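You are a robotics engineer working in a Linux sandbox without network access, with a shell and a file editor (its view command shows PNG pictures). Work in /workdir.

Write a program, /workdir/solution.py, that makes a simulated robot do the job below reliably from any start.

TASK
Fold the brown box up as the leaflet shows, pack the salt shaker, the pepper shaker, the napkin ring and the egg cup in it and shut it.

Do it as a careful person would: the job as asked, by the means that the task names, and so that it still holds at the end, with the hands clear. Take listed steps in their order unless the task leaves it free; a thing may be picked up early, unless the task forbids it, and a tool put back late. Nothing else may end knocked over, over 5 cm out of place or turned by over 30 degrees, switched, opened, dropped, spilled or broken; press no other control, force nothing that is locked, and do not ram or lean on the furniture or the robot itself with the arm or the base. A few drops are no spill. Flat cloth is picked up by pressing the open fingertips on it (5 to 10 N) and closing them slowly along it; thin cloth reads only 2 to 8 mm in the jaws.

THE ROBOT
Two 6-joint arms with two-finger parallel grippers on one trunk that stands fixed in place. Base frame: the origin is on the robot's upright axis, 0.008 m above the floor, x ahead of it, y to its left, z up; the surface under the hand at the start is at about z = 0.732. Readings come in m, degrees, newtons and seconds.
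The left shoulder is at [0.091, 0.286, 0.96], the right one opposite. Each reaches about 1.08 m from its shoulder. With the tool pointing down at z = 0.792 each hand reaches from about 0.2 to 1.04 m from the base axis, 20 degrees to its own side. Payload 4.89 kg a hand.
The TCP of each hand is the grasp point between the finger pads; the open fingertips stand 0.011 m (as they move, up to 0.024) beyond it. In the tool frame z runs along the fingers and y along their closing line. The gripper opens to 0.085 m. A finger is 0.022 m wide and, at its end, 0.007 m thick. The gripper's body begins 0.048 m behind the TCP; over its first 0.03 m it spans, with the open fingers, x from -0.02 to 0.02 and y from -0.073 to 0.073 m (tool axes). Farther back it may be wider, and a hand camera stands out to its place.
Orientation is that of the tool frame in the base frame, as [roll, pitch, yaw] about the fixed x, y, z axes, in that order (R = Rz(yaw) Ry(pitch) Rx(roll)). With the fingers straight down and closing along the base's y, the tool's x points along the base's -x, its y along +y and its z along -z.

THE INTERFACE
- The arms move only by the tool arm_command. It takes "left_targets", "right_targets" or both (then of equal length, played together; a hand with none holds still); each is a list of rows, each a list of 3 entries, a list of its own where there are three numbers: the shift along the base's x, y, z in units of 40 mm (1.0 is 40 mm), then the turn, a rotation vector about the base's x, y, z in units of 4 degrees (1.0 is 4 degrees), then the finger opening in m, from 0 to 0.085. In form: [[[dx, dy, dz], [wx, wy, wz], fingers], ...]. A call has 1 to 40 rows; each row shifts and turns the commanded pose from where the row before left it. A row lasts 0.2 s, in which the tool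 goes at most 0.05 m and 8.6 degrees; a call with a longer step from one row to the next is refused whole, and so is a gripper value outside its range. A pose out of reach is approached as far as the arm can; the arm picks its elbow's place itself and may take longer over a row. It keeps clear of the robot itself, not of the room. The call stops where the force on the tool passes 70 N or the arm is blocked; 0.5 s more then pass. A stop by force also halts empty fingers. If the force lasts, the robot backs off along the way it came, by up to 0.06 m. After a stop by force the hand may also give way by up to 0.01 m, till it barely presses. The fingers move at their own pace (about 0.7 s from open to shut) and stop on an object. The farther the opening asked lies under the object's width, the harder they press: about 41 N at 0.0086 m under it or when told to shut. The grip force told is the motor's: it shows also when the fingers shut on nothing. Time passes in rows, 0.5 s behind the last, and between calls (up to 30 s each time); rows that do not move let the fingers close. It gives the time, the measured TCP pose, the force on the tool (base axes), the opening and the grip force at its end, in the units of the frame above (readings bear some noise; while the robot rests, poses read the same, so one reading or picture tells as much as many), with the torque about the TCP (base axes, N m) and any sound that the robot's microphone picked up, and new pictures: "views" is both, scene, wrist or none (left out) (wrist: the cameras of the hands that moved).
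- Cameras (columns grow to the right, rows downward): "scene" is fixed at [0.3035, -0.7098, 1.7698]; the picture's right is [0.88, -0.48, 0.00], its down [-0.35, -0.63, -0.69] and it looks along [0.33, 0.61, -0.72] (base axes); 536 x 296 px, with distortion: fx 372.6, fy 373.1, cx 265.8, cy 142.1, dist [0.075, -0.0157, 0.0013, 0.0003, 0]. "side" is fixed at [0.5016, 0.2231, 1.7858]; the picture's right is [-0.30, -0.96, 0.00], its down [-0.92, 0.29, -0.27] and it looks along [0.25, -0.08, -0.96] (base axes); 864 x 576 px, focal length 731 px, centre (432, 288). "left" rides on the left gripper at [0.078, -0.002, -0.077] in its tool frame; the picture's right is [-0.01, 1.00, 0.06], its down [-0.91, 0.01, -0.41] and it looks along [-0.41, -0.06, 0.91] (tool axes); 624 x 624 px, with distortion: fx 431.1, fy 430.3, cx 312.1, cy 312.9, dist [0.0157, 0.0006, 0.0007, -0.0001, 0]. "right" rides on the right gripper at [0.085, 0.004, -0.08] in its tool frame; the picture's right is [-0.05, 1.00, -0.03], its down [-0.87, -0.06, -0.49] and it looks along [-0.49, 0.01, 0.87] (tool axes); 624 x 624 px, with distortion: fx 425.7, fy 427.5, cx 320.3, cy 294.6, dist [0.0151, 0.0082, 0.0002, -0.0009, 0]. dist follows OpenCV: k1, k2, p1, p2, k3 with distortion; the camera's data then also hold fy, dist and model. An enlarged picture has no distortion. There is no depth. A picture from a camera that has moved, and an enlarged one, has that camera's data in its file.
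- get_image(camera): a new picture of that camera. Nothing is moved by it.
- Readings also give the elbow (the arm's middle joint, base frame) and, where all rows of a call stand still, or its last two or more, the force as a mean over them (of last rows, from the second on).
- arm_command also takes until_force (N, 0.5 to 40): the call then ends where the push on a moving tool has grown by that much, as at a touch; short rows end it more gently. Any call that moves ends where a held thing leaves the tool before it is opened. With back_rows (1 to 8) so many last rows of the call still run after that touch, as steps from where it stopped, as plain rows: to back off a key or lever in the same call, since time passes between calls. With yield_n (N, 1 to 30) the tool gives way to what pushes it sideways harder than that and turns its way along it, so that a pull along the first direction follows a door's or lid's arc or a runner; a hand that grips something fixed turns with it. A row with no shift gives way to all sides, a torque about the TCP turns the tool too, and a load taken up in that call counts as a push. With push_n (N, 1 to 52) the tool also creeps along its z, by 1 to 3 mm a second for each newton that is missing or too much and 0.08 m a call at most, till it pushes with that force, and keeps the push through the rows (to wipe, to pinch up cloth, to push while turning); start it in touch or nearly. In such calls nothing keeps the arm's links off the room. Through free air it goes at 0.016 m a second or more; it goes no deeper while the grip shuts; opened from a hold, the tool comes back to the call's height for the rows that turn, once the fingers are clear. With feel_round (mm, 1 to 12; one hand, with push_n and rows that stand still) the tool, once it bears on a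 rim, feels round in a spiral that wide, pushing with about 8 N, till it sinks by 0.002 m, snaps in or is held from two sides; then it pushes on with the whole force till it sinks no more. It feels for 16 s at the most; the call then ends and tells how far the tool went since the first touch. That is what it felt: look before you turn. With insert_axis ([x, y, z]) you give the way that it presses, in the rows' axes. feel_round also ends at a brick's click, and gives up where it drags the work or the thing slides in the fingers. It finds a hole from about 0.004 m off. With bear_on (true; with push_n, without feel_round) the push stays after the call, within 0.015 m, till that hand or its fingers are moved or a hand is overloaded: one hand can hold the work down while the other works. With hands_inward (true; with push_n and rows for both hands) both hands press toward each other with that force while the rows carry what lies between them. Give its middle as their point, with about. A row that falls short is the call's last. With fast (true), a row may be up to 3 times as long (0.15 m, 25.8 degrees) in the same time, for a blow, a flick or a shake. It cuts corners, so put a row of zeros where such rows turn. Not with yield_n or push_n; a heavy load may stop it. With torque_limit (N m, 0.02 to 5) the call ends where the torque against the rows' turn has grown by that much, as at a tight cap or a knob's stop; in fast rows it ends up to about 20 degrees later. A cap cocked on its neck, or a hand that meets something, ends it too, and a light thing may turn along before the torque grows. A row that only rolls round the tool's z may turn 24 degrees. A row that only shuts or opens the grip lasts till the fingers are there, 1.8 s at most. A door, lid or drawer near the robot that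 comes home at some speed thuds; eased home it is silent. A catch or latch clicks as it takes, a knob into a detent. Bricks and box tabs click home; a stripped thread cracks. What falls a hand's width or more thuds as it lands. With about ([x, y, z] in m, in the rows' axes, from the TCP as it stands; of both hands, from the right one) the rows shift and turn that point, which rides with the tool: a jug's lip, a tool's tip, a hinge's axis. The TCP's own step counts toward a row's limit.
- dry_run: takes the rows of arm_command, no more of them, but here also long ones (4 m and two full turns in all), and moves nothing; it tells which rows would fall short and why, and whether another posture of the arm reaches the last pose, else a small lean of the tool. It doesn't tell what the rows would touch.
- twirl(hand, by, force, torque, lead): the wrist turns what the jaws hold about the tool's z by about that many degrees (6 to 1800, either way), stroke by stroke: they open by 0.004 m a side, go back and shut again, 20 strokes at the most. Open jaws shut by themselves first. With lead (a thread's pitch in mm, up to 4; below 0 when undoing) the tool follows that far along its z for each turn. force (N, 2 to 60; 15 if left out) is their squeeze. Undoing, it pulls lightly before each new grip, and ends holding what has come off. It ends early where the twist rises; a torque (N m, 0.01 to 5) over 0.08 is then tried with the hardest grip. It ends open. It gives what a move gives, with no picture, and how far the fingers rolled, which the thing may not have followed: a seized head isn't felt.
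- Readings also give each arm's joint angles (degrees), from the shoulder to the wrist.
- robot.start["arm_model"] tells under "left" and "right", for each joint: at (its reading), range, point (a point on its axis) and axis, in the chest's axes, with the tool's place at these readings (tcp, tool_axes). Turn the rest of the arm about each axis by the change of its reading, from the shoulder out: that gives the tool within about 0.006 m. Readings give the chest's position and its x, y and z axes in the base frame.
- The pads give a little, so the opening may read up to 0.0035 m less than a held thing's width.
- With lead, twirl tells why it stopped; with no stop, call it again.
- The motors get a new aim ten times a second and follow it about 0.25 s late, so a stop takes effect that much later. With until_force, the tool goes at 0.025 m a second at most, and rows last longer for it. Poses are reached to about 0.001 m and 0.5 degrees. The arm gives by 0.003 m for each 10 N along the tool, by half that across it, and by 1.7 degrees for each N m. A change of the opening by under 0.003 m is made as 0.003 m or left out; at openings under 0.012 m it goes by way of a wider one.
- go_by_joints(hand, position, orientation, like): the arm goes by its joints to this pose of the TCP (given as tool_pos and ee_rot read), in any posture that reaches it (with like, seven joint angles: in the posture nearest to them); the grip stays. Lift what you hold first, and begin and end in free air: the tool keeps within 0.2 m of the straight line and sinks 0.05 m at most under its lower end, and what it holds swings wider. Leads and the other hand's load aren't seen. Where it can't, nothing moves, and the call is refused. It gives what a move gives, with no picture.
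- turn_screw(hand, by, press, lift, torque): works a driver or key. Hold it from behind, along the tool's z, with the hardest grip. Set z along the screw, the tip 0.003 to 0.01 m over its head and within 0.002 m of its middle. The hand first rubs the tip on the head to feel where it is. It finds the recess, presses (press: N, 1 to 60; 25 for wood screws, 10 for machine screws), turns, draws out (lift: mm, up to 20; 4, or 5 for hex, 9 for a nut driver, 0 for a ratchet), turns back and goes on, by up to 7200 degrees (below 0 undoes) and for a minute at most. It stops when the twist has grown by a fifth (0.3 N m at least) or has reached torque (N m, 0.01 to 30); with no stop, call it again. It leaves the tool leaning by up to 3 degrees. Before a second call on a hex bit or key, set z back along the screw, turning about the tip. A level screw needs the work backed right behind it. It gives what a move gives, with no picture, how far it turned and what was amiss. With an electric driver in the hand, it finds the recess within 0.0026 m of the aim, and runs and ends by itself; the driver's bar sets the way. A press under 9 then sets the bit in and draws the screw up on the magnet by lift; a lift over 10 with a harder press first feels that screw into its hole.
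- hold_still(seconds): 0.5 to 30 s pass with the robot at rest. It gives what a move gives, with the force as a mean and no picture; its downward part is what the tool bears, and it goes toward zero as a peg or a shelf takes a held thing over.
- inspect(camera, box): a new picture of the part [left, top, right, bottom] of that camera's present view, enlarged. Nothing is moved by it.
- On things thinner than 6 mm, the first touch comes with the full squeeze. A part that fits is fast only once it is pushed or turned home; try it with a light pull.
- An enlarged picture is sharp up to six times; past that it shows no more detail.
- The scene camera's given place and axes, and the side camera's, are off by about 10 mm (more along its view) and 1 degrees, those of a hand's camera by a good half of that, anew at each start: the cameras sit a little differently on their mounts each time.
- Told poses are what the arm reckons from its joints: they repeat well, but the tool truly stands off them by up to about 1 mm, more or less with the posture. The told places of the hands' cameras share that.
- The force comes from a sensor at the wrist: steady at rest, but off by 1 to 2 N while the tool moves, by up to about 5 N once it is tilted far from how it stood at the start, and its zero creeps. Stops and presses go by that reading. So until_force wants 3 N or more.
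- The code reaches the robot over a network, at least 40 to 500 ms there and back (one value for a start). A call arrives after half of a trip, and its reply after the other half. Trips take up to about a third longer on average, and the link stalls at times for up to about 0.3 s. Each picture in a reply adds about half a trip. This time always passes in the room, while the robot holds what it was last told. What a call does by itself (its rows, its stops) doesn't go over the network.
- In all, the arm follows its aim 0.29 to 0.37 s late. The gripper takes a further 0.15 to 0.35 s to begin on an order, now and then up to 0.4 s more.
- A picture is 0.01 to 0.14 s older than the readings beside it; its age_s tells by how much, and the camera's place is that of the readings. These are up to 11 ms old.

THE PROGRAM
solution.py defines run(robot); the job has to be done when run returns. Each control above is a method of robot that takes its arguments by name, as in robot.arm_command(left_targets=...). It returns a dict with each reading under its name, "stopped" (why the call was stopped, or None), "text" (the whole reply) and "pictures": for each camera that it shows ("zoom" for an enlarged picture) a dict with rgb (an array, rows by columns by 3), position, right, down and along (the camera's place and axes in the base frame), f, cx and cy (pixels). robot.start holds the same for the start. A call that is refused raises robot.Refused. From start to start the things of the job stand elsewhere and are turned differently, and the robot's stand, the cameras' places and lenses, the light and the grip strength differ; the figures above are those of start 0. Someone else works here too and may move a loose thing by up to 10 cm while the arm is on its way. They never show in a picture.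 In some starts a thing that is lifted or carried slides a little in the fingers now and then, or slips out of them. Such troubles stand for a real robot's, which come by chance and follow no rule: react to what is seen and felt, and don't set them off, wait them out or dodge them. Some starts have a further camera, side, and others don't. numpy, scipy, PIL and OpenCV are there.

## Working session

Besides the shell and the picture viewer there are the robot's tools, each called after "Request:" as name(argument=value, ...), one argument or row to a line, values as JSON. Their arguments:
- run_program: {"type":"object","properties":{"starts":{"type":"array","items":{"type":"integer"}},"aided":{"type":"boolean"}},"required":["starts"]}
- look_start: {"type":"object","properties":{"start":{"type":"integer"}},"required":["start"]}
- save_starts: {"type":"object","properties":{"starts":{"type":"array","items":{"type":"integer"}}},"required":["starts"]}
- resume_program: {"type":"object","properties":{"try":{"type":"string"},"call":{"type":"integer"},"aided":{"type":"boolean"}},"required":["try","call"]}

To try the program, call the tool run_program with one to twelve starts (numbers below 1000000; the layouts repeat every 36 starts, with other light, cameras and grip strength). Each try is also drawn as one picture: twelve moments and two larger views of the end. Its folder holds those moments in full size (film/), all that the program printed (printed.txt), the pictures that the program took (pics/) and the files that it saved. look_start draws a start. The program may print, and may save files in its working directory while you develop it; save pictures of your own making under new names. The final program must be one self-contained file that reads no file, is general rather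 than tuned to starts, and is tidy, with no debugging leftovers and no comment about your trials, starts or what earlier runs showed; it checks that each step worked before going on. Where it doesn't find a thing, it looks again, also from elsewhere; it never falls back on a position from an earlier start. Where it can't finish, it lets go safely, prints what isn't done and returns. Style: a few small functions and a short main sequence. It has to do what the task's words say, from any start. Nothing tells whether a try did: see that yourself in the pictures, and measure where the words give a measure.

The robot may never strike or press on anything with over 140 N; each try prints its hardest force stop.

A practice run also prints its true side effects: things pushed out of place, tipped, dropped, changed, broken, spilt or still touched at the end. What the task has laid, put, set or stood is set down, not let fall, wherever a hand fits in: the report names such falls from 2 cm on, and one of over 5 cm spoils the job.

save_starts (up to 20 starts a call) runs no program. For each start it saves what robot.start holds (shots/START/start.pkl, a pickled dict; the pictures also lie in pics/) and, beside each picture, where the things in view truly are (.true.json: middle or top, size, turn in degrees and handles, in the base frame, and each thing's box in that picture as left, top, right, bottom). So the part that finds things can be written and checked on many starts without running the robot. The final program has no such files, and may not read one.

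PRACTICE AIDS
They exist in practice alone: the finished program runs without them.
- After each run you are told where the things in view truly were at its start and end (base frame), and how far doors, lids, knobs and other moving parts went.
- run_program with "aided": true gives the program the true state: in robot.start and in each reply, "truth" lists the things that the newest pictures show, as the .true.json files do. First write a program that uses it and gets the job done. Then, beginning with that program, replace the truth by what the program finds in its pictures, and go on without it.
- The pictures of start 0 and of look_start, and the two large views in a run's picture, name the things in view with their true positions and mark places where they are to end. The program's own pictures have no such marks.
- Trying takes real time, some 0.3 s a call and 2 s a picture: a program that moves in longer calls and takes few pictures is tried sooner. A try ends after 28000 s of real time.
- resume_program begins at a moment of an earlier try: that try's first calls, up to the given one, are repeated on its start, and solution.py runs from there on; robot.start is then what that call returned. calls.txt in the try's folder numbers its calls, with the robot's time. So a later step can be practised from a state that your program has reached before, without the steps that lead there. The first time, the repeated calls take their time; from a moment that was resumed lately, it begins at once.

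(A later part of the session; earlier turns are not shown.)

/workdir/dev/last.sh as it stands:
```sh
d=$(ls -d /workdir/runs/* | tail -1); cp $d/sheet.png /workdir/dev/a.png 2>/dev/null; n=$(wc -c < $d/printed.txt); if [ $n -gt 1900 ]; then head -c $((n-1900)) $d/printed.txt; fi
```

```bash
cd /workdir && cat solution.py && cat dev/xl.py && cat dev/st.py
```

```text
import sys; sys.path.insert(0,'/workdir/dev')
from st import *
def run(robot):
    x=setup(robot,4); reframe(x); h='left'; g='right'
    W=tipup(x,h,0,n=6)
    press(x,g,(-220,-45)); x.go(left=[W(25,30)]*3); x.by(h,-70*x.cmd(h)[1][:,2]); x.rep('let',h); x.go(left=[((-200,170,130),)]); x.snap('held',at=(-100,0,30))
    wing(x,h,top=165); lift(x,h,100); press(x,h,(-220,45)); park(x,g,-220); wing(x,g,top=165); x.snap('wings',at=(-100,0,30))
    lift(x,g,100); x.go(right=[((-320,-100,110),ori(-90))])
    e=prise2(x,g,(-302.6,-45),180,-90,44.4,top=46); swing(x,g,(-302.6-e,-45),180,-90,44.4,106,wait=5); x.snap('flap',at=(-100,0,30)); park(x,g,-100); x.snap('flap','scene',at=(-100,0,30)); x.rep('end')
import numpy as np, cv2, pickle
from scipy.spatial.transform import Rotation as Rot
np.set_printoptions(precision=1,suppress=True,linewidth=200)
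def rot(axis,deg):
    a={'x':(1,0,0),'y':(0,1,0),'z':(0,0,1)}[axis] if isinstance(axis,str) else axis
    return Rot.from_rotvec(np.radians(deg)*np.array(a,float)/np.linalg.norm(a)).as_matrix()
DOWN=np.diag([1.,-1,-1])
def ori(cam,lean=0,toward=0):
    """camera side heading, lean of the hand toward heading"""
    t=np.radians(toward)
    return rot((-np.sin(t),np.cos(t),0),lean)@rot('z',cam)@DOWN
def ext(w): return 11+np.sqrt(57.5**2-(w/2-5.7)**2)-44
class X:
    def __init__(s,robot):
        s.r=robot; s.last=robot.start; s.T={}; s.upd(robot.start); s.n=0
        s.w={h:s.last[h+'_width']*1000 for h in('left','right')}
        s.w={h:0 if w<1.5 else min(w,85) for h,w in s.w.items()}
        s.O=np.zeros(3); s.B=np.eye(3); s.shots=[]; s.c={}
    def cmd(s,h): return s.c.get(h) or (s.tip(h),s.tcp(h)[1],s.w[h])
    def by(s,h,d,**kw): return s.go(**{h:[(s.cmd(h)[0]+d,)]},**kw)
    def upd(s,r):
        s.last=r
        s.fresh={t['name']:t for t in r.get('truth') or []}
        s.T.update(s.fresh)
    def frame(s,x,y,z,a): s.O=np.array([x,y,z])*1000; s.B=rot('z',a); s.c={}
    def tcp(s,h):
        return s.B.T@(np.array(s.last[h+'_tool_pos'])*1000-s.O), s.B.T@Rot.from_euler('xyz',s.last[h+'_ee_rot'],degrees=True).as_matrix()
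    def tip(s,h):
        p,R=s.tcp(h); return p+R[:,2]*ext(s.w[h])
    def force(s,h): return s.B.T@np.array(s.last[h+'_force'])
    def go(s,left=None,right=None,step=40,turn=8,**kw):
        P={h:v for h,v in(('left',left),('right',right)) if v}
        cur={h:s.cmd(h) for h in P}
        rows={h:[] for h in P}
        for k in range(max(map(len,P.values()))):
            nx={}
            for h in P:
                t=P[h][min(k,len(P[h])-1)]
                nx[h]=tuple(cur[h][i] if i>=len(t) or t[i] is None else (np.array(t[i],float) if i<2 else t[i]) for i in range(3))
            n=1
            for h in P:
                a=np.degrees(Rot.from_matrix(nx[h][1]@cur[h][1].T).magnitude())
                n=max(n,int(np.ceil(np.linalg.norm(nx[h][0]-cur[h][0])/step-1e-6)),int(np.ceil(a/turn-1e-6)),int(np.ceil(abs(nx[h][2]-cur[h][2])/25)))
            for h in P:
                rv=Rot.from_matrix(nx[h][1]@cur[h][1].T).as_rotvec()
                def at(f):
                    R=Rot.from_rotvec(rv*f).as_matrix()@cur[h][1]; w=cur[h][2]+(nx[h][2]-cur[h][2])*f
                    return cur[h][0]+(nx[h][0]-cur[h][0])*f-R[:,2]*ext(w)
                for i in range(n):
                    rows[h].append([(s.B@(at((i+1)/n)-at(i/n))/40).tolist(),(s.B@np.degrees(rv)/n/4).tolist(),nx[h][2]/1000])
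                cur[h]=nx[h]
        N=len(next(iter(rows.values())))
        for i in range(0,N,40):
            r=s.r.arm_command(**{h+'_targets':rows[h][i:i+40] for h in P},**kw); s.upd(r)
            if r['stopped']: break
        for h in P: s.w[h]=cur[h][2]; s.c[h]=None if r['stopped'] or 'push_n' in kw or 'yield_n' in kw else cur[h]
        extra=[l for l in r['text'].split('\n') if not l.startswith(('time_s','left_','right_','chest','left joints','right joints')) and 'changed by as much' not in l]
        if extra: print('   >',' | '.join(extra)[:260])
        return r
    def angles(s,names=None):
        A={''.join(w[0] for w in n.split()[2:]):round(t['now']) for n,t in sorted(s.fresh.items()) if 'now' in t}
        old=s.__dict__.setdefault('A',{}); out=' '.join('%s=%d'%(k,v) for k,v in A.items() if old.get(k,0)!=v); old.update(A); return out
    def rep(s,tag,*hs):
        b=s.T['brown box']
        print('%.0f'%s.last['time_s'],tag,*['%s %s F%s'%(h[0],s.tip(h),s.force(h)) for h in hs],s.angles(),'box','%.0f,%.0f,%.0f'%tuple(s.B.T@(np.array(b['centre'])*1000-s.O)),int(b['yaw']),b['tilt'] or '')
    def snap(s,tag='',cam='side',at=(0,0,30),size=420):
        c=s.cams[cam]; d=(s.O+s.B@np.array(at,float))/1000-c['position']; z=d@c['along']
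        u,v=c['f']*(d@c['right'])/z+c['cx'],c['f']*(d@c['down'])/z+c['cy']; H,W=c['rgb'].shape[:2]
        a=size/2000*c['f']/z; b=a*H/W
        r=s.r.inspect(camera=cam,box=[int(max(0,u-a)),int(max(0,v-b)),int(min(W,u+a)),int(min(H,v+b))])
        s.keep(r['pictures']['zoom']['rgb'],tag)
        s.fresh={t['name']:t for t in r.get('truth') or []}; s.T.update(s.fresh)
    def wrist(s,h,tag=''):
        r=s.r.get_image(camera=h); s.keep(r['pictures'][h]['rgb'],tag)
        s.fresh={t['name']:t for t in r.get('truth') or []}; s.T.update(s.fresh)
    def keep(s,im,tag):
        k=min(480/im.shape[1],340/im.shape[0]); im=cv2.resize(im,None,fx=k,fy=k,interpolation=cv2.INTER_AREA)
        t=np.zeros((340,480,3),np.uint8); t[:im.shape[0],:im.shape[1]]=np.clip(im*1.25,0,255)
        cv2.putText(t,tag,(5,20),0,.6,(255,255,0),2); s.shots.append(t)
        L=s.shots+[t*0]*(-len(s.shots)%3)
        cv2.imwrite('sheet.png',np.vstack([np.hstack(L[i:i+3]) for i in range(0,len(L),3)])[...,::-1])
def setup(robot,n):
    x=X(robot); p=np.load('/workdir/dev/poses.npy')[n]
    x.cams=pickle.load(open(f'/workdir/shots/{n}/start.pkl','rb'))['pictures']
    import json
    T=json.load(open(f'/workdir/shots/{n}/pics/000_side.true.json'))['things']
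    x.frame(p[0],p[1],T[0]['foot_top_z'][0],np.degrees(p[2]))
    return x
def sd(a): return np.sin(np.radians(a))
def cd(a): return np.cos(np.radians(a))
def V(*a): return np.array(a,float)
def reframe(x):
    x.upd(x.r.get_image(camera='side' if 'side' in x.cams else 'scene')|{k:v for k,v in x.last.items() if k.startswith(('left_','right_','time'))})
    b=x.T['brown box']; a=b['yaw']-90
    P=[(np.array(x.fresh['brown box '+n]['pivot'][:2])-b['centre'][:2])*k for n,k in(('lid flap',-3),('lid',-1.4),('front wall',.9),('back wall',-.9)) if 'brown box '+n in x.fresh]
    if P:
        d=np.sum(P,0); a2=np.degrees(np.arctan2(d[1],d[0])); a+=np.clip((a2-a+180)%360-180,-.5,.5)
    x.frame(*b['centre'][:2],x.O[2]/1000,a)
def hold(x,h,p,R,w=0,f=30):
    x.go(**{h:[((*p,80),R,w),((*p,12),)]})
    x.go(**{h:[((*p,0),)]},step=2,until_force=5)
    x.go(**{h:[(None,)]*2},push_n=f,bear_on=True,insert_axis=[0,0,-1])
def fingerpose(H,head,cam,u,z,lean,w):
    R=ori(cam,lean,head); o=V(cd(head),sd(head),0); n=R[:,1]*-np.sign(R[:,1]@o)
    return (V(*H,0)+o*u+V(0,0,z)+n*w/2,R,w)
def prise(x,h,H,head,cam,r,top=40,over=(3,5),w=50,lean=8,log=False):
    P=lambda u,z:fingerpose(H,head,cam,u,z,lean,w)
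    x.go(**{h:[P(r+8,70),P(r+6,10)]}); x.go(**{h:[P(r+6,0.1),P(r-over[0],0.1)]},step=3); x.rep('edge',h)
    path=[]
    for f in np.linspace(0,1,13)[1:]:
        a=top*f; o=over[0]+(over[1]-over[0])*min(1,f*3)
        path.append(P((r-o)*cd(a),(r-o)*sd(a)))
    for k in range(0,12,2 if log else 12):
        x.go(**{h:path[k:k+(2 if log else 12)]}); x.rep('prise',h)
    x.go(**{h:[P((r+8)*cd(top),r*sd(top)-5),P(r+8,8)]},step=10); x.rep('let',h)
def drag(x,h,to,yaw,cam=180):
    x.go(**{h:[((0,0,60),ori(cam),85),((0,0,10),)]}); x.go(**{h:[((0,0,-3),)]},step=2,until_force=5)
    x.by(h,(0,0,-5)); x.rep('pressed',h)
    p=x.B.T@(V(*to,0)*1000-x.O); p[2]=x.cmd(h)[0][2]
    x.go(**{h:[(p,ori(cam+yaw-np.degrees(np.arctan2(x.B[1,0],x.B[0,0]))))]},step=12,turn=4); x.rep('dragged',h)
    x.by(h,(0,0,100)); reframe(x); print(x.O,x.T['brown box']['yaw'])

def drag2(x,to,yaw,pl=(60,60),pr=(-220,-60),press=4):
    x.go(left=[((*pl,60),ori(180),0),((*pl,10),)],right=[((*pr,60),ori(180),0),((*pr,10),)])
    x.go(left=[((*pl,3-press),)],right=[((*pr,3-press),)],step=3); x.rep('pressed','left','right')
    d=x.B.T@(V(*to,0)*1000-x.O); d[2]=0; a=yaw-np.degrees(np.arctan2(x.B[1,0],x.B[0,0]))
    F=np.linspace(0,1,11)[1:]
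    x.go(left=[(d*f+rot('z',a*f)@V(*pl,3-press),) for f in F],right=[(d*f+rot('z',a*f)@V(*pr,3-press),) for f in F]); x.rep('dragged','left','right')
    x.go(left=[(x.cmd('left')[0]+(0,0,80),)],right=[(x.cmd('right')[0]+(0,0,80),)]); reframe(x); print(x.O,x.T['brown box']['yaw'])

def setup2(robot):
    x=X(robot); x.cams=robot.start['pictures']; b=x.T['brown box']
    x.frame(*b['centre'][:2],b['foot_top_z'][0],b['yaw']-90); return x
from xl import *
SG={'left':1,'right':-1}; OT={'left':'right','right':'left'}
def lift(x,h,z=120):
    for _ in range(3):
        p=x.cmd(h)[0].copy(); p[2]=z
        r=x.go(**{h:[(p,)]},step=25); x.c[h]=None
        if not r['stopped']: break
def park(x,h,X=0):
    lift(x,h); x.go(**{h:[((X,SG[h]*190,130),)]})
def press(x,h,p,R=None,f=38,z=110):
    R=ori(SG[h]*90,25,SG[h]*90) if R is None else R
    x.go(**{h:[((*p,z),R,0)]}); x.go(**{h:[((*p,14),)]},step=25)
    x.go(**{h:[((*p,0),)]},step=2,until_force=4)
    x.go(**{h:[(None,)]*2},push_n=f,bear_on=True,insert_axis=[0,0,-1]); x.rep('hold',h)
def uz(x,h,H,head):
    p,R,w=x.cmd(h); o=V(cd(head),sd(head),0); n=R[:,1]*-np.sign(R[:,1]@o); q=p-n*w/2-V(*H,0); return q@o,q[2]
def run_path(x,h,path,tag,n=0,**kw):
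    n=n or len(path)
    for k in range(0,len(path),n):
        x.go(**{h:path[k:k+n]},**kw); x.rep(tag,h)
def prise2(x,h,H,head,cam,r,top=40,w=45,n=0,over=(6,6),z0=90,back=15):
    P=lambda u,z:fingerpose(H,head,cam,u,z,8,w)
    x.go(**{h:[P(r+7,z0)]}); x.go(**{h:[P(r+6,5)]},step=25)
    f0=x.force(h); o=V(cd(head),sd(head),0)
    for z in (-2,-3.5,-5):
        x.go(**{h:[P(r+6,z)]},step=3)
        if (x.force(h)-f0)[2]>2: break
    u,z=muz(x,h,H,head); x.rep('table %.1f %.1f'%(u,z),h)
    for u in (r-6,r-9,r-12,r-15):
        x.go(**{h:[P(r+5,z-1)]*(u==r-6)+[P(u,z-1)]},step=3)
        if (x.force(h)-f0)@o>6: break
    e,z2=muz(x,h,H,head); x.rep('edge %.1f %.1f'%(e,z2),h)
    path=[P(e-over[0],z-.5)]
    for f in np.linspace(0,1,12)[1:]:
        a=top*f; o=over[0]+(over[1]-over[0])*min(1,f*3)
        path.append(P(e-r+(r-o)*cd(a),z+(r-o)*sd(a)))
    run_path(x,h,path,'prise',n)
    x.go(**{h:[P(e-r+(r+5)*cd(a),(r+5)*sd(a)) for a in np.linspace(top,back,4)]},step=10); x.rep('let',h)
    return e-r
def swing(x,h,H,head,cam,r,top,wait=10,w=35,n=0,lean=25):
    def P(a):
        d=np.interp(a,(14,35,65),(r*sd(14)-3,r*sd(14)-2,14)); l=np.interp(a,(120,170),(lean,8))
        b=min(l,90-a)
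        return fingerpose(H,head,cam,r*cd(a)+1.6*sd(a)-d*sd(b),1.6+r*sd(a)-1.6*cd(a)-d*cd(b),l,w)
    x.go(**{h:[fingerpose(H,head,cam,r+5,4,lean,w)]},step=10)
    run_path(x,h,[P(a) for a in np.linspace(14,top,18)],'swing',n,step=8)
    if wait: x.upd(x.r.hold_still(seconds=wait))
    x.go(**{h:[P(a) for a in np.linspace(top,.55*top,5)]},step=15)
    x.by(h,V(8*cd(head),8*sd(head),50)); x.rep('off',h)
def side(x,h,n=0):
    s=SG[h]; e=prise2(x,h,(0,s*91.5),s*90,180,53.3,n=n)
    swing(x,h,(0,s*(91.5+e)),s*90,180,53.3,157,n=n,wait=12)
def ear(x,h,f,top=143,wait=8,n=0,r=42):
    s=SG[h]
    def P(a):
        d=V(f*cd(a),-s*sd(a),0); nr=V(f*sd(a),s*cd(a),0); z=np.interp(a,(0,100),(14,24))
        return (V(f*83.2,s*93,z)+d*r+nr*(1.6+max(abs(nr[0])*11+abs(nr[1])*6,abs(nr[0])*7.5+abs(nr[1])*13)),ori(180,np.interp(a,(40,120),(10,0)),s*90),0)
    p=P(-30); x.go(**{h:[(p[0]+(0,0,70),*p[1:])]}); x.go(**{h:[p]},step=25)
    run_path(x,h,[P(a) for a in np.linspace(-20,top,15)],'ear',n,step=12)
    if wait: x.upd(x.r.hold_still(seconds=wait))
    x.go(**{h:[P(a) for a in np.linspace(top,80,5)]},step=15); x.rep('off',h); lift(x,h,90)

def muz(x,h,H,head):
    p,R,w=x.tip(h),x.tcp(h)[1],x.last[h+'_width']*1000; o=V(cd(head),sd(head),0); n=R[:,1]*-np.sign(R[:,1]@o); q=p-n*w/2-V(*H,0); return q@o,q[2]

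def E(a): return V(cd(a),sd(a))
def chain(t1,ph,d=50):
    return V(0,1.6)+53.1*E(t1)+6.7*E(t1+ph/2)+d*E(t1+ph)+1.6*E(t1+ph-90)

def roll(x,h,n=0,Y=-15,w=40):
    cam=SG[h]*90; H=(86.6,Y)
    prise2(x,h,(143,Y),0,cam,53.5,top=70,over=(6,5),back=24)
    def P(t1,ph,l=10,d=34,w=w):
        nr=E(t1+ph-90); a,b=E(-l),E(90-l)
        if t1+ph<90-l: return fingerpose(H,0,cam,*(chain(t1,ph)+(w+13)*a-16*b),l,w)
        c=min([-w*a,-(w+6)*a,-(w+13)*a+6*b],key=lambda c:c@nr)
        along=E(t1+ph); ref=-(w+6)*a
        return fingerpose(H,0,cam,*(chain(t1,ph,d)-nr*(c@nr)-along*(ref@along)),l,w)
    p=P(0,24,w=0); x.by(h,(0,0,30)); x.go(**{h:[(p[0]+(8,0,35),*p[1:])]}); x.go(**{h:[(p[0]+(8,0,0),)]},step=20)
    run_path(x,h,[P(t,np.interp(t,(0,15,86),(24,42,50)),w=np.interp(t,(20,60),(0,w))) for t in np.linspace(0,86,16)]+[P(86,p) for p in np.linspace(55,100,8)],'over',n,step=10)
    Q=lambda z,w,l=0:fingerpose(H,0,cam,2,z,l,w)
    run_path(x,h,[Q(40,w,5),Q(32,w),Q(26,w-2),Q(22,34),Q(21,28),Q(20,22),Q(20,16),Q(20,10)],'down',n//2,step=4)
    x.go(**{h:[(None,None,3)]*3}); x.rep('pinch %.1f'%(x.last[h+'_width']*1000),h)
    x.go(**{h:[(None,None,40)]*3}); x.rep('open',h); lift(x,h); x.rep('up',h)
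def wing(x,h,top=172,n=0):
    s=SG[h]; e=prise2(x,h,(-240,s*87),s*90,180,45,top=46)
    swing(x,h,(-240,s*(87+e)),s*90,180,45,top,n=n,wait=10)
def lidpt(b,g,d): return V(0,1.6)+53.1*E(b)+d*E(b+g)+1.6*E(b+g-90)

def tipup(x,h,dx,n=0):
    s=SG[h]; R0=ori(180,35,0); p0=V(-35,s*92,30); C=V(-86.6+dx,0,1.6)
    W=lambda b,w:(C+rot('y',-b)@(p0+(dx,0,0)-C),rot('y',-b)@R0,w)
    x.go(**{h:[(p0-R0[:,2]*90,R0,30)]}); x.go(**{h:[(p0,)]},step=20); x.go(**{h:[(p0,R0,0)]*3}); x.rep('grip',h)
    x.go(**{h:[W(0,0)]},step=12); x.rep('shift',h)
    run_path(x,h,[W(b,0) for b in np.linspace(0,90,19)[1:]],'tip',n); x.snap('tip',at=(0,0,80)); x.snap('tip','scene',at=(0,0,80))
    x.upd(x.r.hold_still(seconds=6))
    x.go(**{h:[W(b,0) for b in np.linspace(90,25,12)]}); x.rep('back',h)
    return W
```

Request:
resume_program(
  try="023_start4",
  call=161,
  aided=true,
)

```text
start 4: the program ran to its end; ended at 502 s after 67 calls; force stops 0; side effects: order box lid is still touched; picture: runs/029_start4/film.png
truly, at the start (base frame, m): brown box middle [0.668, 0.071, 0.74], turned 90.0 degrees; salt shaker middle [0.599, 0.45, 0.759], turned 166.0 degrees; brown box inside top [0.666, 0.071, 0.741], turned 90.0 degrees; pepper shaker middle [0.599, 0.343, 0.759], turned -15.0 degrees; napkin ring middle [0.729, 0.277, 0.752], turned -40.0 degrees; egg cup middle [0.785, 0.341, 0.758], turned 59.0 degrees; brown box left back ear middle [0.555, -0.047, 0.74], turned to 0.0 degrees (shut 90.0, open 0.0); brown box back wall middle [0.554, 0.071, 0.74], turned to -0.0 degrees (shut 90.0, open 0.0); brown box left side middle [0.667, -0.047, 0.74], turned to 0.0 degrees (shut 90.0, open 0.0); brown box left lid wing middle [0.443, -0.036, 0.74], turned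 to 0.0 degrees (shut 90.0, open 0.0); brown box lid middle [0.446, 0.072, 0.74], turned to 0.0 degrees (shut 90.0, open 0.0); brown box right back ear middle [0.556, 0.189, 0.74], turned to 0.0 degrees (shut 90.0, open 0.0); brown box left front ear middle [0.78, -0.047, 0.74], turned to -0.0 degrees (shut 90.0, open 0.0); brown box right lid wing middle [0.443, 0.179, 0.74], turned to 0.0 degrees (shut 90.0, open 0.0); brown box lid flap middle [0.343, 0.072, 0.74], turned to 0.0 degrees (shut 90.0, open 0.0); brown box right side middle [0.668, 0.189, 0.74], turned to 0.0 degrees (shut 90.0, open 0.0)
truly, at the end (base frame, m): brown box middle [0.683, 0.004, 0.777], turned 91.0 degrees; salt shaker middle [0.599, 0.45, 0.759], turned 166.0 degrees; brown box inside top [0.681, 0.004, 0.777], turned 91.0 degrees; pepper shaker middle [0.599, 0.343, 0.759], turned -15.0 degrees; napkin ring middle [0.729, 0.277, 0.752], turned -40.0 degrees; egg cup middle [0.785, 0.341, 0.758], turned 59.0 degrees; brown box right lid wing middle [0.465, 0.086, 0.76], turned to 94.8 degrees (shut 90.0, open 0.0); brown box lid middle [0.47, 0.001, 0.74], turned to 0.0 degrees (shut 90.0, open 0.0); brown box lid flap middle [0.377, -0.001, 0.758], turned to 56.6 degrees (shut 90.0, open 0.0); brown box back wall middle [0.578, 0.002, 0.74], turned to 25.0 degrees (shut 90.0, open 0.0); brown box right back ear middle [0.594, 0.065, 0.765], turned to 86.5 degrees (shut 90.0, open 0.0); brown box left lid wing middle [0.468, -0.085, 0.761], turned to 95.1 degrees (shut 90.0, open 0.0); brown box left side middle [0.673, -0.088, 0.801], turned to 88.9 degrees (shut 90.0, open 0.0); brown box left back ear middle [0.596, -0.06, 0.765], turned to 86.8 degrees (shut 90.0, open 0.0);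 brown box right side middle [0.67, 0.095, 0.801], turned to 89.8 degrees (shut 90.0, open 0.0); brown box left front ear middle [0.748, -0.058, 0.837], turned to 89.6 degrees (shut 90.0, open 0.0)
truly, parts that move: brown box left back ear turns from 90 (shut) to 0 (open) degrees: 0 at the start, -15.9 to 148.5 on the way, 86.8 at the end; brown box back wall turns from 90 (shut) to 0 (open) degrees: -0 at the start, -0.3 to 89.7 on the way, 25 at the end; brown box left side turns from 90 (shut) to 0 (open) degrees: 0 at the start, 0 to 88.9 on the way, 88.9 at the end; brown box left lid wing turns from 90 (shut) to 0 (open) degrees: 0 at the start, 0 to 159 on the way, 95.1 at the end; brown box lid turns from 90 (shut) to 0 (open) degrees: 0 at the start, -1.7 to 0.3 on the way, 0 at the end; brown box right back ear turns from 90 (shut) to 0 (open) degrees: 0 at the start, -13 to 148.3 on the way, 86.5 at the end; brown box left front ear turns from 90 (shut) to 0 (open) degrees: -0 at the start, -0 to 89.6 on the way, 89.6 at the end; brown box right lid wing turns from 90 (shut) to 0 (open) degrees: 0 at the start, 0 to 158.6 on the way, 94.8 at the end
350 grip l [-33.7  92.3  30.4] F[ 0.3 -1.7  0.3] fw=90 iw=97 lbe=88 ls=89 rbe=87 rfe=90 rs=89 wt=82 box 1,1,2 90 
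351 shift l [-33.7  92.3  30.4] F[ 0.5 -1.5  0.1]  box 1,1,2 90 
353 tip l [-55.3  92.2  53.3] F[ 0.7 -1.1  1.8] bw=28 lbe=87 rs=90 box -11,1,46 91 29
355 tip l [-84.4  92.5  61.7] F[ 0.8 -0.7  1.9] bw=59 rbe=88 box -42,1,78 91 60
357 tip l [-114.6   92.5   54.2] F[-1.1 -0.5  2.1] bw=89 rbe=90 box -86,2,89 90 90
368 back l [-51.6  93.1  49.9] F[-0.5 -0.4  2.5] bw=36 rbe=86 box -8,2,37 91 24
378 hold r [-221.1  -45.3    7.1] F[-6.  -0.1 28.8] bw=25 box -8,2,38 91 25
381 let l [-40.   93.3 119.6] F[-0.  -0.6 -0.6]  box -8,2,39 91 25
389 table 52.3 1.1 l [-239.9  116.8    4.2] F[-1.4  1.   4.6] lfe=90 box -8,2,39 91 25
391 edge 44.7 1.0 l [-239.7  108.7    4. ] F[ 0.1 10.6 -0.6]  box -8,2,39 91 25
395 prise l [-239.7   96.3   33.8] F[-0.3 10.9  3. ] rlw=43 box -8,2,39 91 25
396 let l [-239.4  113.5   17.3] F[-0.4  0.1 -0.1] rlw=17 box -8,2,39 91 25
403 swing l [-239.7   40.8   17.3] F[1.1 1.  3.2] rlw=158 box -8,2,39 91 25
417 off l [-240.4   81.3   90.7] F[-1.3  0.9 -1. ] rlw=95 box -8,2,39 91 25
426 hold l [-218.9   44.8    7.4] F[-8.6 -0.  29.2]  box -8,2,39 91 25
437 table 51.4 0.9 r [-239.3 -115.9    4. ] F[-0.4  0.8  3.3]  box -8,2,39 91 25
439 edge 43.3 0.5 r [-239.4 -107.2    3.5] F[-0.7 -9.8  0.3]  box -8,2,39 91 25
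442 prise r [-239.4  -94.6   33.8] F[  0.4 -11.3   3.9] llw=43 box -8,2,39 91 25
444 let r [-239.2 -111.7   16.8] F[-0.1  0.3  0.3] llw=18 box -8,2,39 91 25
451 swing r [-239.   -39.1   17.5] F[-0.1 -1.5  3.9] llw=158 box -8,2,39 91 25
465 off r [-239.2  -79.6   90.2] F[ 0.   0.7 -1.2] llw=95 box -8,2,39 91 25
474 table 50.5 0.5 r [-330.7  -44.9    3.6] F[-0.6  0.   6.4]  box -7,2,39 91 25
476 edge 43.1 0.5 r [-322.5  -45.1    3.4] F[-11.9   1.6   4.6]  box -7,2,39 91 25
480 prise r [-309.4  -45.8   32.8] F[-10.7  -1.8   4.9] lf=42 box -6,3,39 91 25
482 let r [-326.7  -45.3   16.8] F[-0.1  0.6  0.3] lf=16 box -6,3,39 91 25
488 swing r [-279.5  -45.    40.5] F[-3.3  0.9  3.3] lf=99 box -6,3,39 91 25
497 off r [-313.2  -45.5   85. ] F[-0.2  0.9  0.6] lf=57 box -6,3,39 91 25
501 end  box -6,3,39 91 25
```

```bash
cd /workdir; sh dev/last.sh; tail -3 runs/029_start4/calls.txt
```

```text
350 grip l [-33.7  92.3  30.4] F[ 0.3 -1.7  0.3] fw=90 iw=97 lbe=88 ls=89 rbe=87 rfe=90 rs=89 wt=82 box 1,1,2 90 
351 shift l [-33.7  92.3  30.4] F[ 0.5 -1.5  0.1]  box 1,1,2 90 
353 tip l [-55.3  92.2  53.3] F[ 0.7 -1.1  1.8] bw=28 lbe=87 rs=90 box -11,1,46 91 29
3226 498.7 s arm_command
227 501.2 s arm_command
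228 501.5 s inspect
```

View /workdir/dev/a.png

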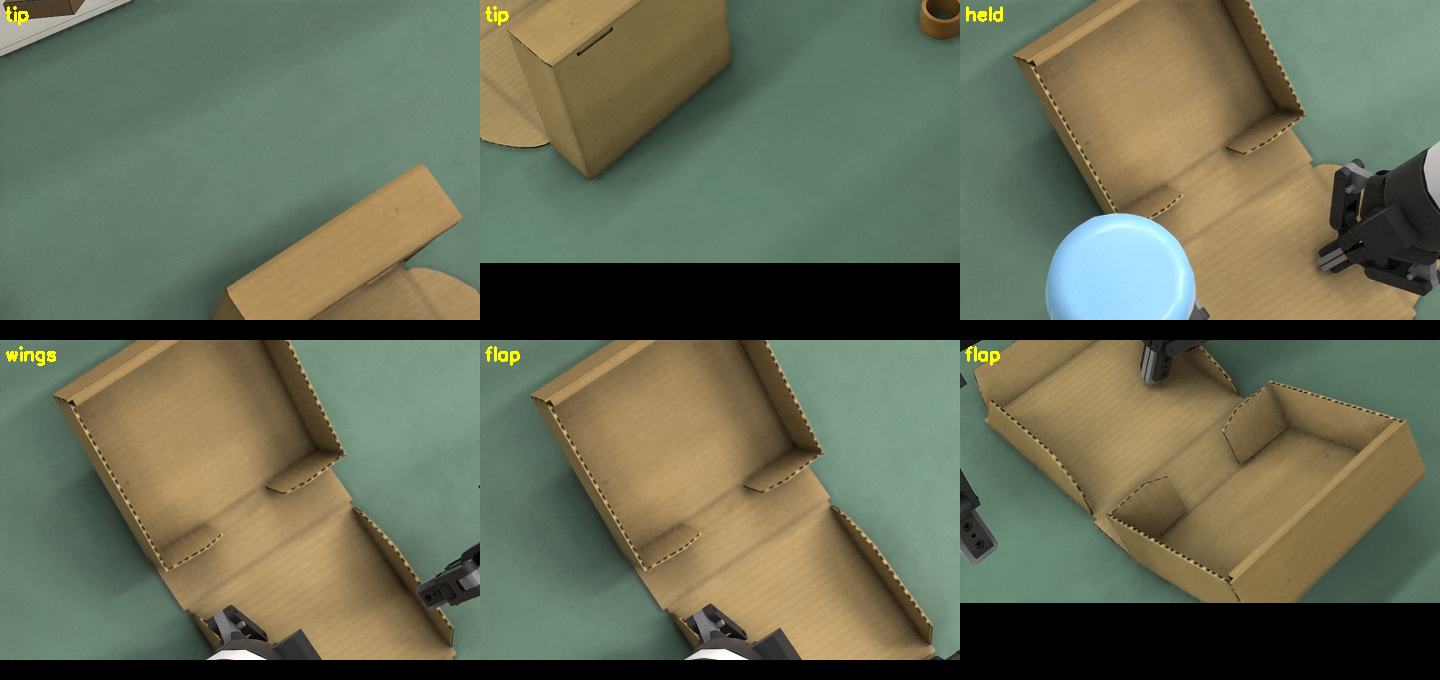

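```bash
cd /workdir && cat runs/025_start4/solution.py; cat runs/025_start4/printed.txt; cat runs/023_start4/solution.py; cat runs/022_start4/solution.py; cat runs/026_start4/solution.py; cat runs/026_start4/printed.txt
```

```text
import sys; sys.path.insert(0,'/workdir/dev')
from st import *
def run(robot):
    x=setup(robot,4); reframe(x); h='left'; g='right'; x.w[g]=3
    R0=rot('x',6)@ori(180,35,180); p0=V(-235,85,20); C=V(-86.6,0,1.6)
    W=lambda b,w:(C+rot('y',b)@(p0-C),rot('y',b)@R0,w)
    x.go(left=[(p0-R0[:,2]*90,R0,30)]); x.go(left=[W(0,30)],step=20); x.go(left=[W(0,0)]*3); x.rep('wing',h)
    run_path(x,h,[W(b,0) for b in np.linspace(0,90,19)[1:]],'raise',6)
    x.snap('up',at=(-120,0,80)); x.snap('up','scene',at=(-120,0,80)); x.upd(robot.hold_still(seconds=10))
    x.go(left=[W(b,0) for b in np.linspace(90,45,10)]); x.rep('back',h); x.go(left=[W(45,30)]*3); x.by(h,-70*x.cmd(h)[1][:,2]); x.rep('off',h)
    x.go(left=[((-200,200,240),ori(90),85)]); x.rep('off',h)
    x.snap('up',at=(-120,0,80)); x.snap('up','scene',at=(-120,0,80))
    x.go(right=[(None,None,40)]*3); lift(x,g,80); x.go(right=[((105,-50,80),ori(-90,20,-45),0)]); x.go(right=[((102,-50,30),)],step=20); x.rep('stop',g)
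    H=(-86.6,20); P=lambda u,z,l=25,w=85:fingerpose(H,180,90,u,z,l,w)
    def L(A):
        b=np.interp(A,(0,45,110),(0,45,90)); return P(*(lidpt(b,A-b,np.interp(A,(30,65,100),(150,145,135)))+3*E(A-90)),np.interp(A,(110,170),(35,10)),0)
    x.go(left=[(L(25)[0]+(-30,0,130),*L(25)[1:]),(L(25)[0]+(-30,0,0),)])
    run_path(x,h,[L(A) for A in np.linspace(25,150,25)],'shut',5); x.snap('150',at=(0,0,80)); x.snap('150','scene',at=(0,0,80))
    run_path(x,h,[L(A) for A in np.linspace(152,180,12)],'shut',3); x.upd(robot.hold_still(seconds=10))
    x.by(h,(0,0,20),step=5); x.rep('off',h); x.by(h,(0,0,60),step=10); x.rep('off',h); x.by(h,(0,200,60)); park(x,g); x.snap('end'); x.snap('end','scene'); x.rep('end')
525 wing l [-235.6   85.1   19.6] F[-0.  -0.3 -0.2] fw=90 iw=98 lfe=90 ls=89 lf=100 rlw=96 rs=89 wt=82 box 0,0,2 91 
527 raise l [-208.2   85.9   90.9] F[-3.6  0.5 -1.2] l=8 rbe=87 box 0,0,4 91 1
530 raise l [-146.4   85.8  139.5] F[-2.9 -0.3 -0.3] iw=99 l=4 box 1,-0,2 91 
532 raise l [-69.4  85.6 151.2] F[-1.4 -1.3  3.7] l=3 rbe=89 box 0,0,2 91 
546 back l [-178.3   85.   120.1] F[ 2.3 -1.6  0.2] l=6 rbe=87 box -1,0,2 91 
550 off l [-167.5   79.1  188.2] F[ 0.1 -0.6 -0.3] lbe=88 l=0 box -1,0,2 91 
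553 off l [-200.7  199.7  240.5] F[ 0.3 -0.5 -0.3] bw=38 box -1,0,2 91 
561 stop r [101.3 -50.2  29.6] F[-0.1 -0.2 -0.9] wt=80 box -1,0,2 91 
566 shut l [-230.2   20.1  142.6] F[-1.  -0.2 -0.8] llw=100 box -1,0,2 91 
568 shut l [-159.9   19.9  183.9] F[-1.3  0.  -1. ] l=3 box 4,-0,3 91 
570 shut l [-81.1  19.9 188.2] F[-1.3 -0.1  0.1] bw=87 l=6 box 5,-0,2 90 
572 shut l [-15.5  19.7 169.5] F[-1.5  0.3  0.1] bw=90 l=30 box 7,2,2 87 
574 shut l [ 27.1  20.1 126.2] F[-1.   0.4  0.6] l=56 box 10,6,2 84 
576 shut l [ 35.7  20.7 111.7] F[-0.9  0.2  0. ] l=63 box 10,7,2 83 
578 shut l [42. 20. 95.] F[-0.2 -0.1  0.6] l=71 box 11,7,2 83 
579 shut l [46.1 20.4 77.3] F[-0.6  0.   0.8] l=80 box 11,7,2 83 
581 shut l [47.9 19.9 59.8] F[0.  0.3 1.6] l=88 box 11,7,2 82 
593 off l [47.7 20.2 79.7] F[-0.6  0.1 -0.5] l=81 box 11,7,2 82 
595 off l [ 48.1  20.3 139.4] F[-0.7 -0.2 -0.4] l=64 box 11,7,2 82 
601 end l=53 box 11,8,2 82 
import sys; sys.path.insert(0,'/workdir/dev')
from st import *
def wing(x,h,top=172,n=0):
    s=SG[h]; e=prise2(x,h,(-240,s*87),s*90,180,45,top=46)
    swing(x,h,(-240,s*(87+e)),s*90,180,45,top,n=n,wait=10)
def run(robot):
    x=setup(robot,4); reframe(x); h='left'; g='right'
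    park(x,g); x.go(left=[((83.3,0,30),)],step=20); x.go(left=[(None,None,6)]*3); x.by(h,(105,0,0),step=12); x.go(left=[(None,None,40)]*3); park(x,h); reframe(x)
    press(x,g,(30,-45)); ear(x,h,-1,top=148); park(x,h); park(x,g); reframe(x)
    press(x,h,(30,45)); ear(x,g,-1,top=148); park(x,g,-220); park(x,h,-220); reframe(x); x.snap('ears')
    press(x,h,(-220,45)); wing(x,g,n=6); x.snap('wing',at=(-220,0,30)); park(x,g,-220); park(x,h,-220); reframe(x)
    press(x,g,(-185,-40)); wing(x,h); x.snap('wing',at=(-220,0,30)); park(x,h,-300); x.go(left=[(None,ori(90))])
    e=prise2(x,h,(-302.6,20),180,90,44.4,top=46); swing(x,h,(-302.6-e,20),180,90,44.4,172,n=6); x.snap('flap',at=(-220,0,30))
    park(x,h,-220); park(x,g,-220); x.snap('flap',at=(-220,0,30)); x.snap('flap','scene',at=(-220,0,30)); x.rep('end')
import sys; sys.path.insert(0,'/workdir/dev')
from st import *
def run(robot):
    x=setup(robot,4); reframe(x); h='left'; g='right'
    print(x.last['left_width'],x.last['left_gripper_force'])
    lift(x,g,80); R=ori(-90,20,-90)
    x.go(right=[((-20,-70,85),R),((81,-65,85),)]); x.go(right=[((81,-62,64),)],step=10); x.rep('above',g,h)
    for k in range(10):
        r=x.by(g,(0,0,-3),step=1.5); x.rep('push %.1f'%(x.last[h+'_width']*1000),g,h)
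        if r['stopped'] or x.force(g)[2]>45: break
    x.snap('front',at=(80,0,30)); x.snap('front','scene',at=(80,0,30)); x.wrist('right')
    lift(x,g,100); x.rep('off',g)
    x.go(**{h:[(None,None,40)]*3}); x.rep('open',h); lift(x,h); x.rep('up',h)
    x.snap('front'); x.snap('front','scene',at=(80,0,30)); x.wrist('left')
import sys; sys.path.insert(0,'/workdir/dev')
from st import *
def run(robot):
    x=setup(robot,4); reframe(x); h='left'; g='right'
    for k in range(8):
        x.by(h,(0,0,-2.5),step=1.5); x.rep('push',h)
        if x.force(h)[2]>18: break
    x.snap('in'); x.snap('in','scene',size=300); x.wrist('right');
    x.by(h,(0,0,25),step=5); x.rep('off',h); x.by(h,(0,0,60),step=10); x.rep('off',h); x.by(h,(0,200,60)); park(x,g); x.snap('end'); x.snap('end','scene'); x.rep('end')
582 push l [34.2 19.2 57.2] F[-0.1 -0.3  1.4] fw=90 iw=99 lfe=90 llw=100 ls=89 l=90 lf=100 rlw=96 rs=89 wt=80 box 0,0,2 82 
584 push l [34.1 19.2 55.2] F[ 0.1 -0.2  1.2] l=91 box 0,0,2 82 
585 push l [34.2 19.1 52.6] F[-0.2  0.4  0.8] ls=90 l=92 rs=90 box 0,0,2 82 
586 push l [34.1 19.3 51.6] F[-1.   0.1  3.6]  box 0,0,2 82 
588 push l [34.2 19.4 51.3] F[-1.9  0.4  7.8]  box 0,0,2 82 
589 push l [34.2 19.4 51.1] F[-2.9  1.2 11.3]  box 0,0,2 82 
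590 push l [34.2 19.3 51. ] F[-5.1  1.5 17.3]  box 0,0,2 82 
592 push l [34.4 19.2 50.9] F[-5.8  1.9 20.9]  box 0,0,2 82 
595 off l [34. 19. 65.] F[-0.5 -0.4 -0.6] l=87 box 0,0,2 82 
597 off l [ 33.5  19.1 124.7] F[-0.3 -0.  -0.9] l=68 box 0,0,2 82 
603 end lbe=89 l=58 box -0,1,2 82 
```

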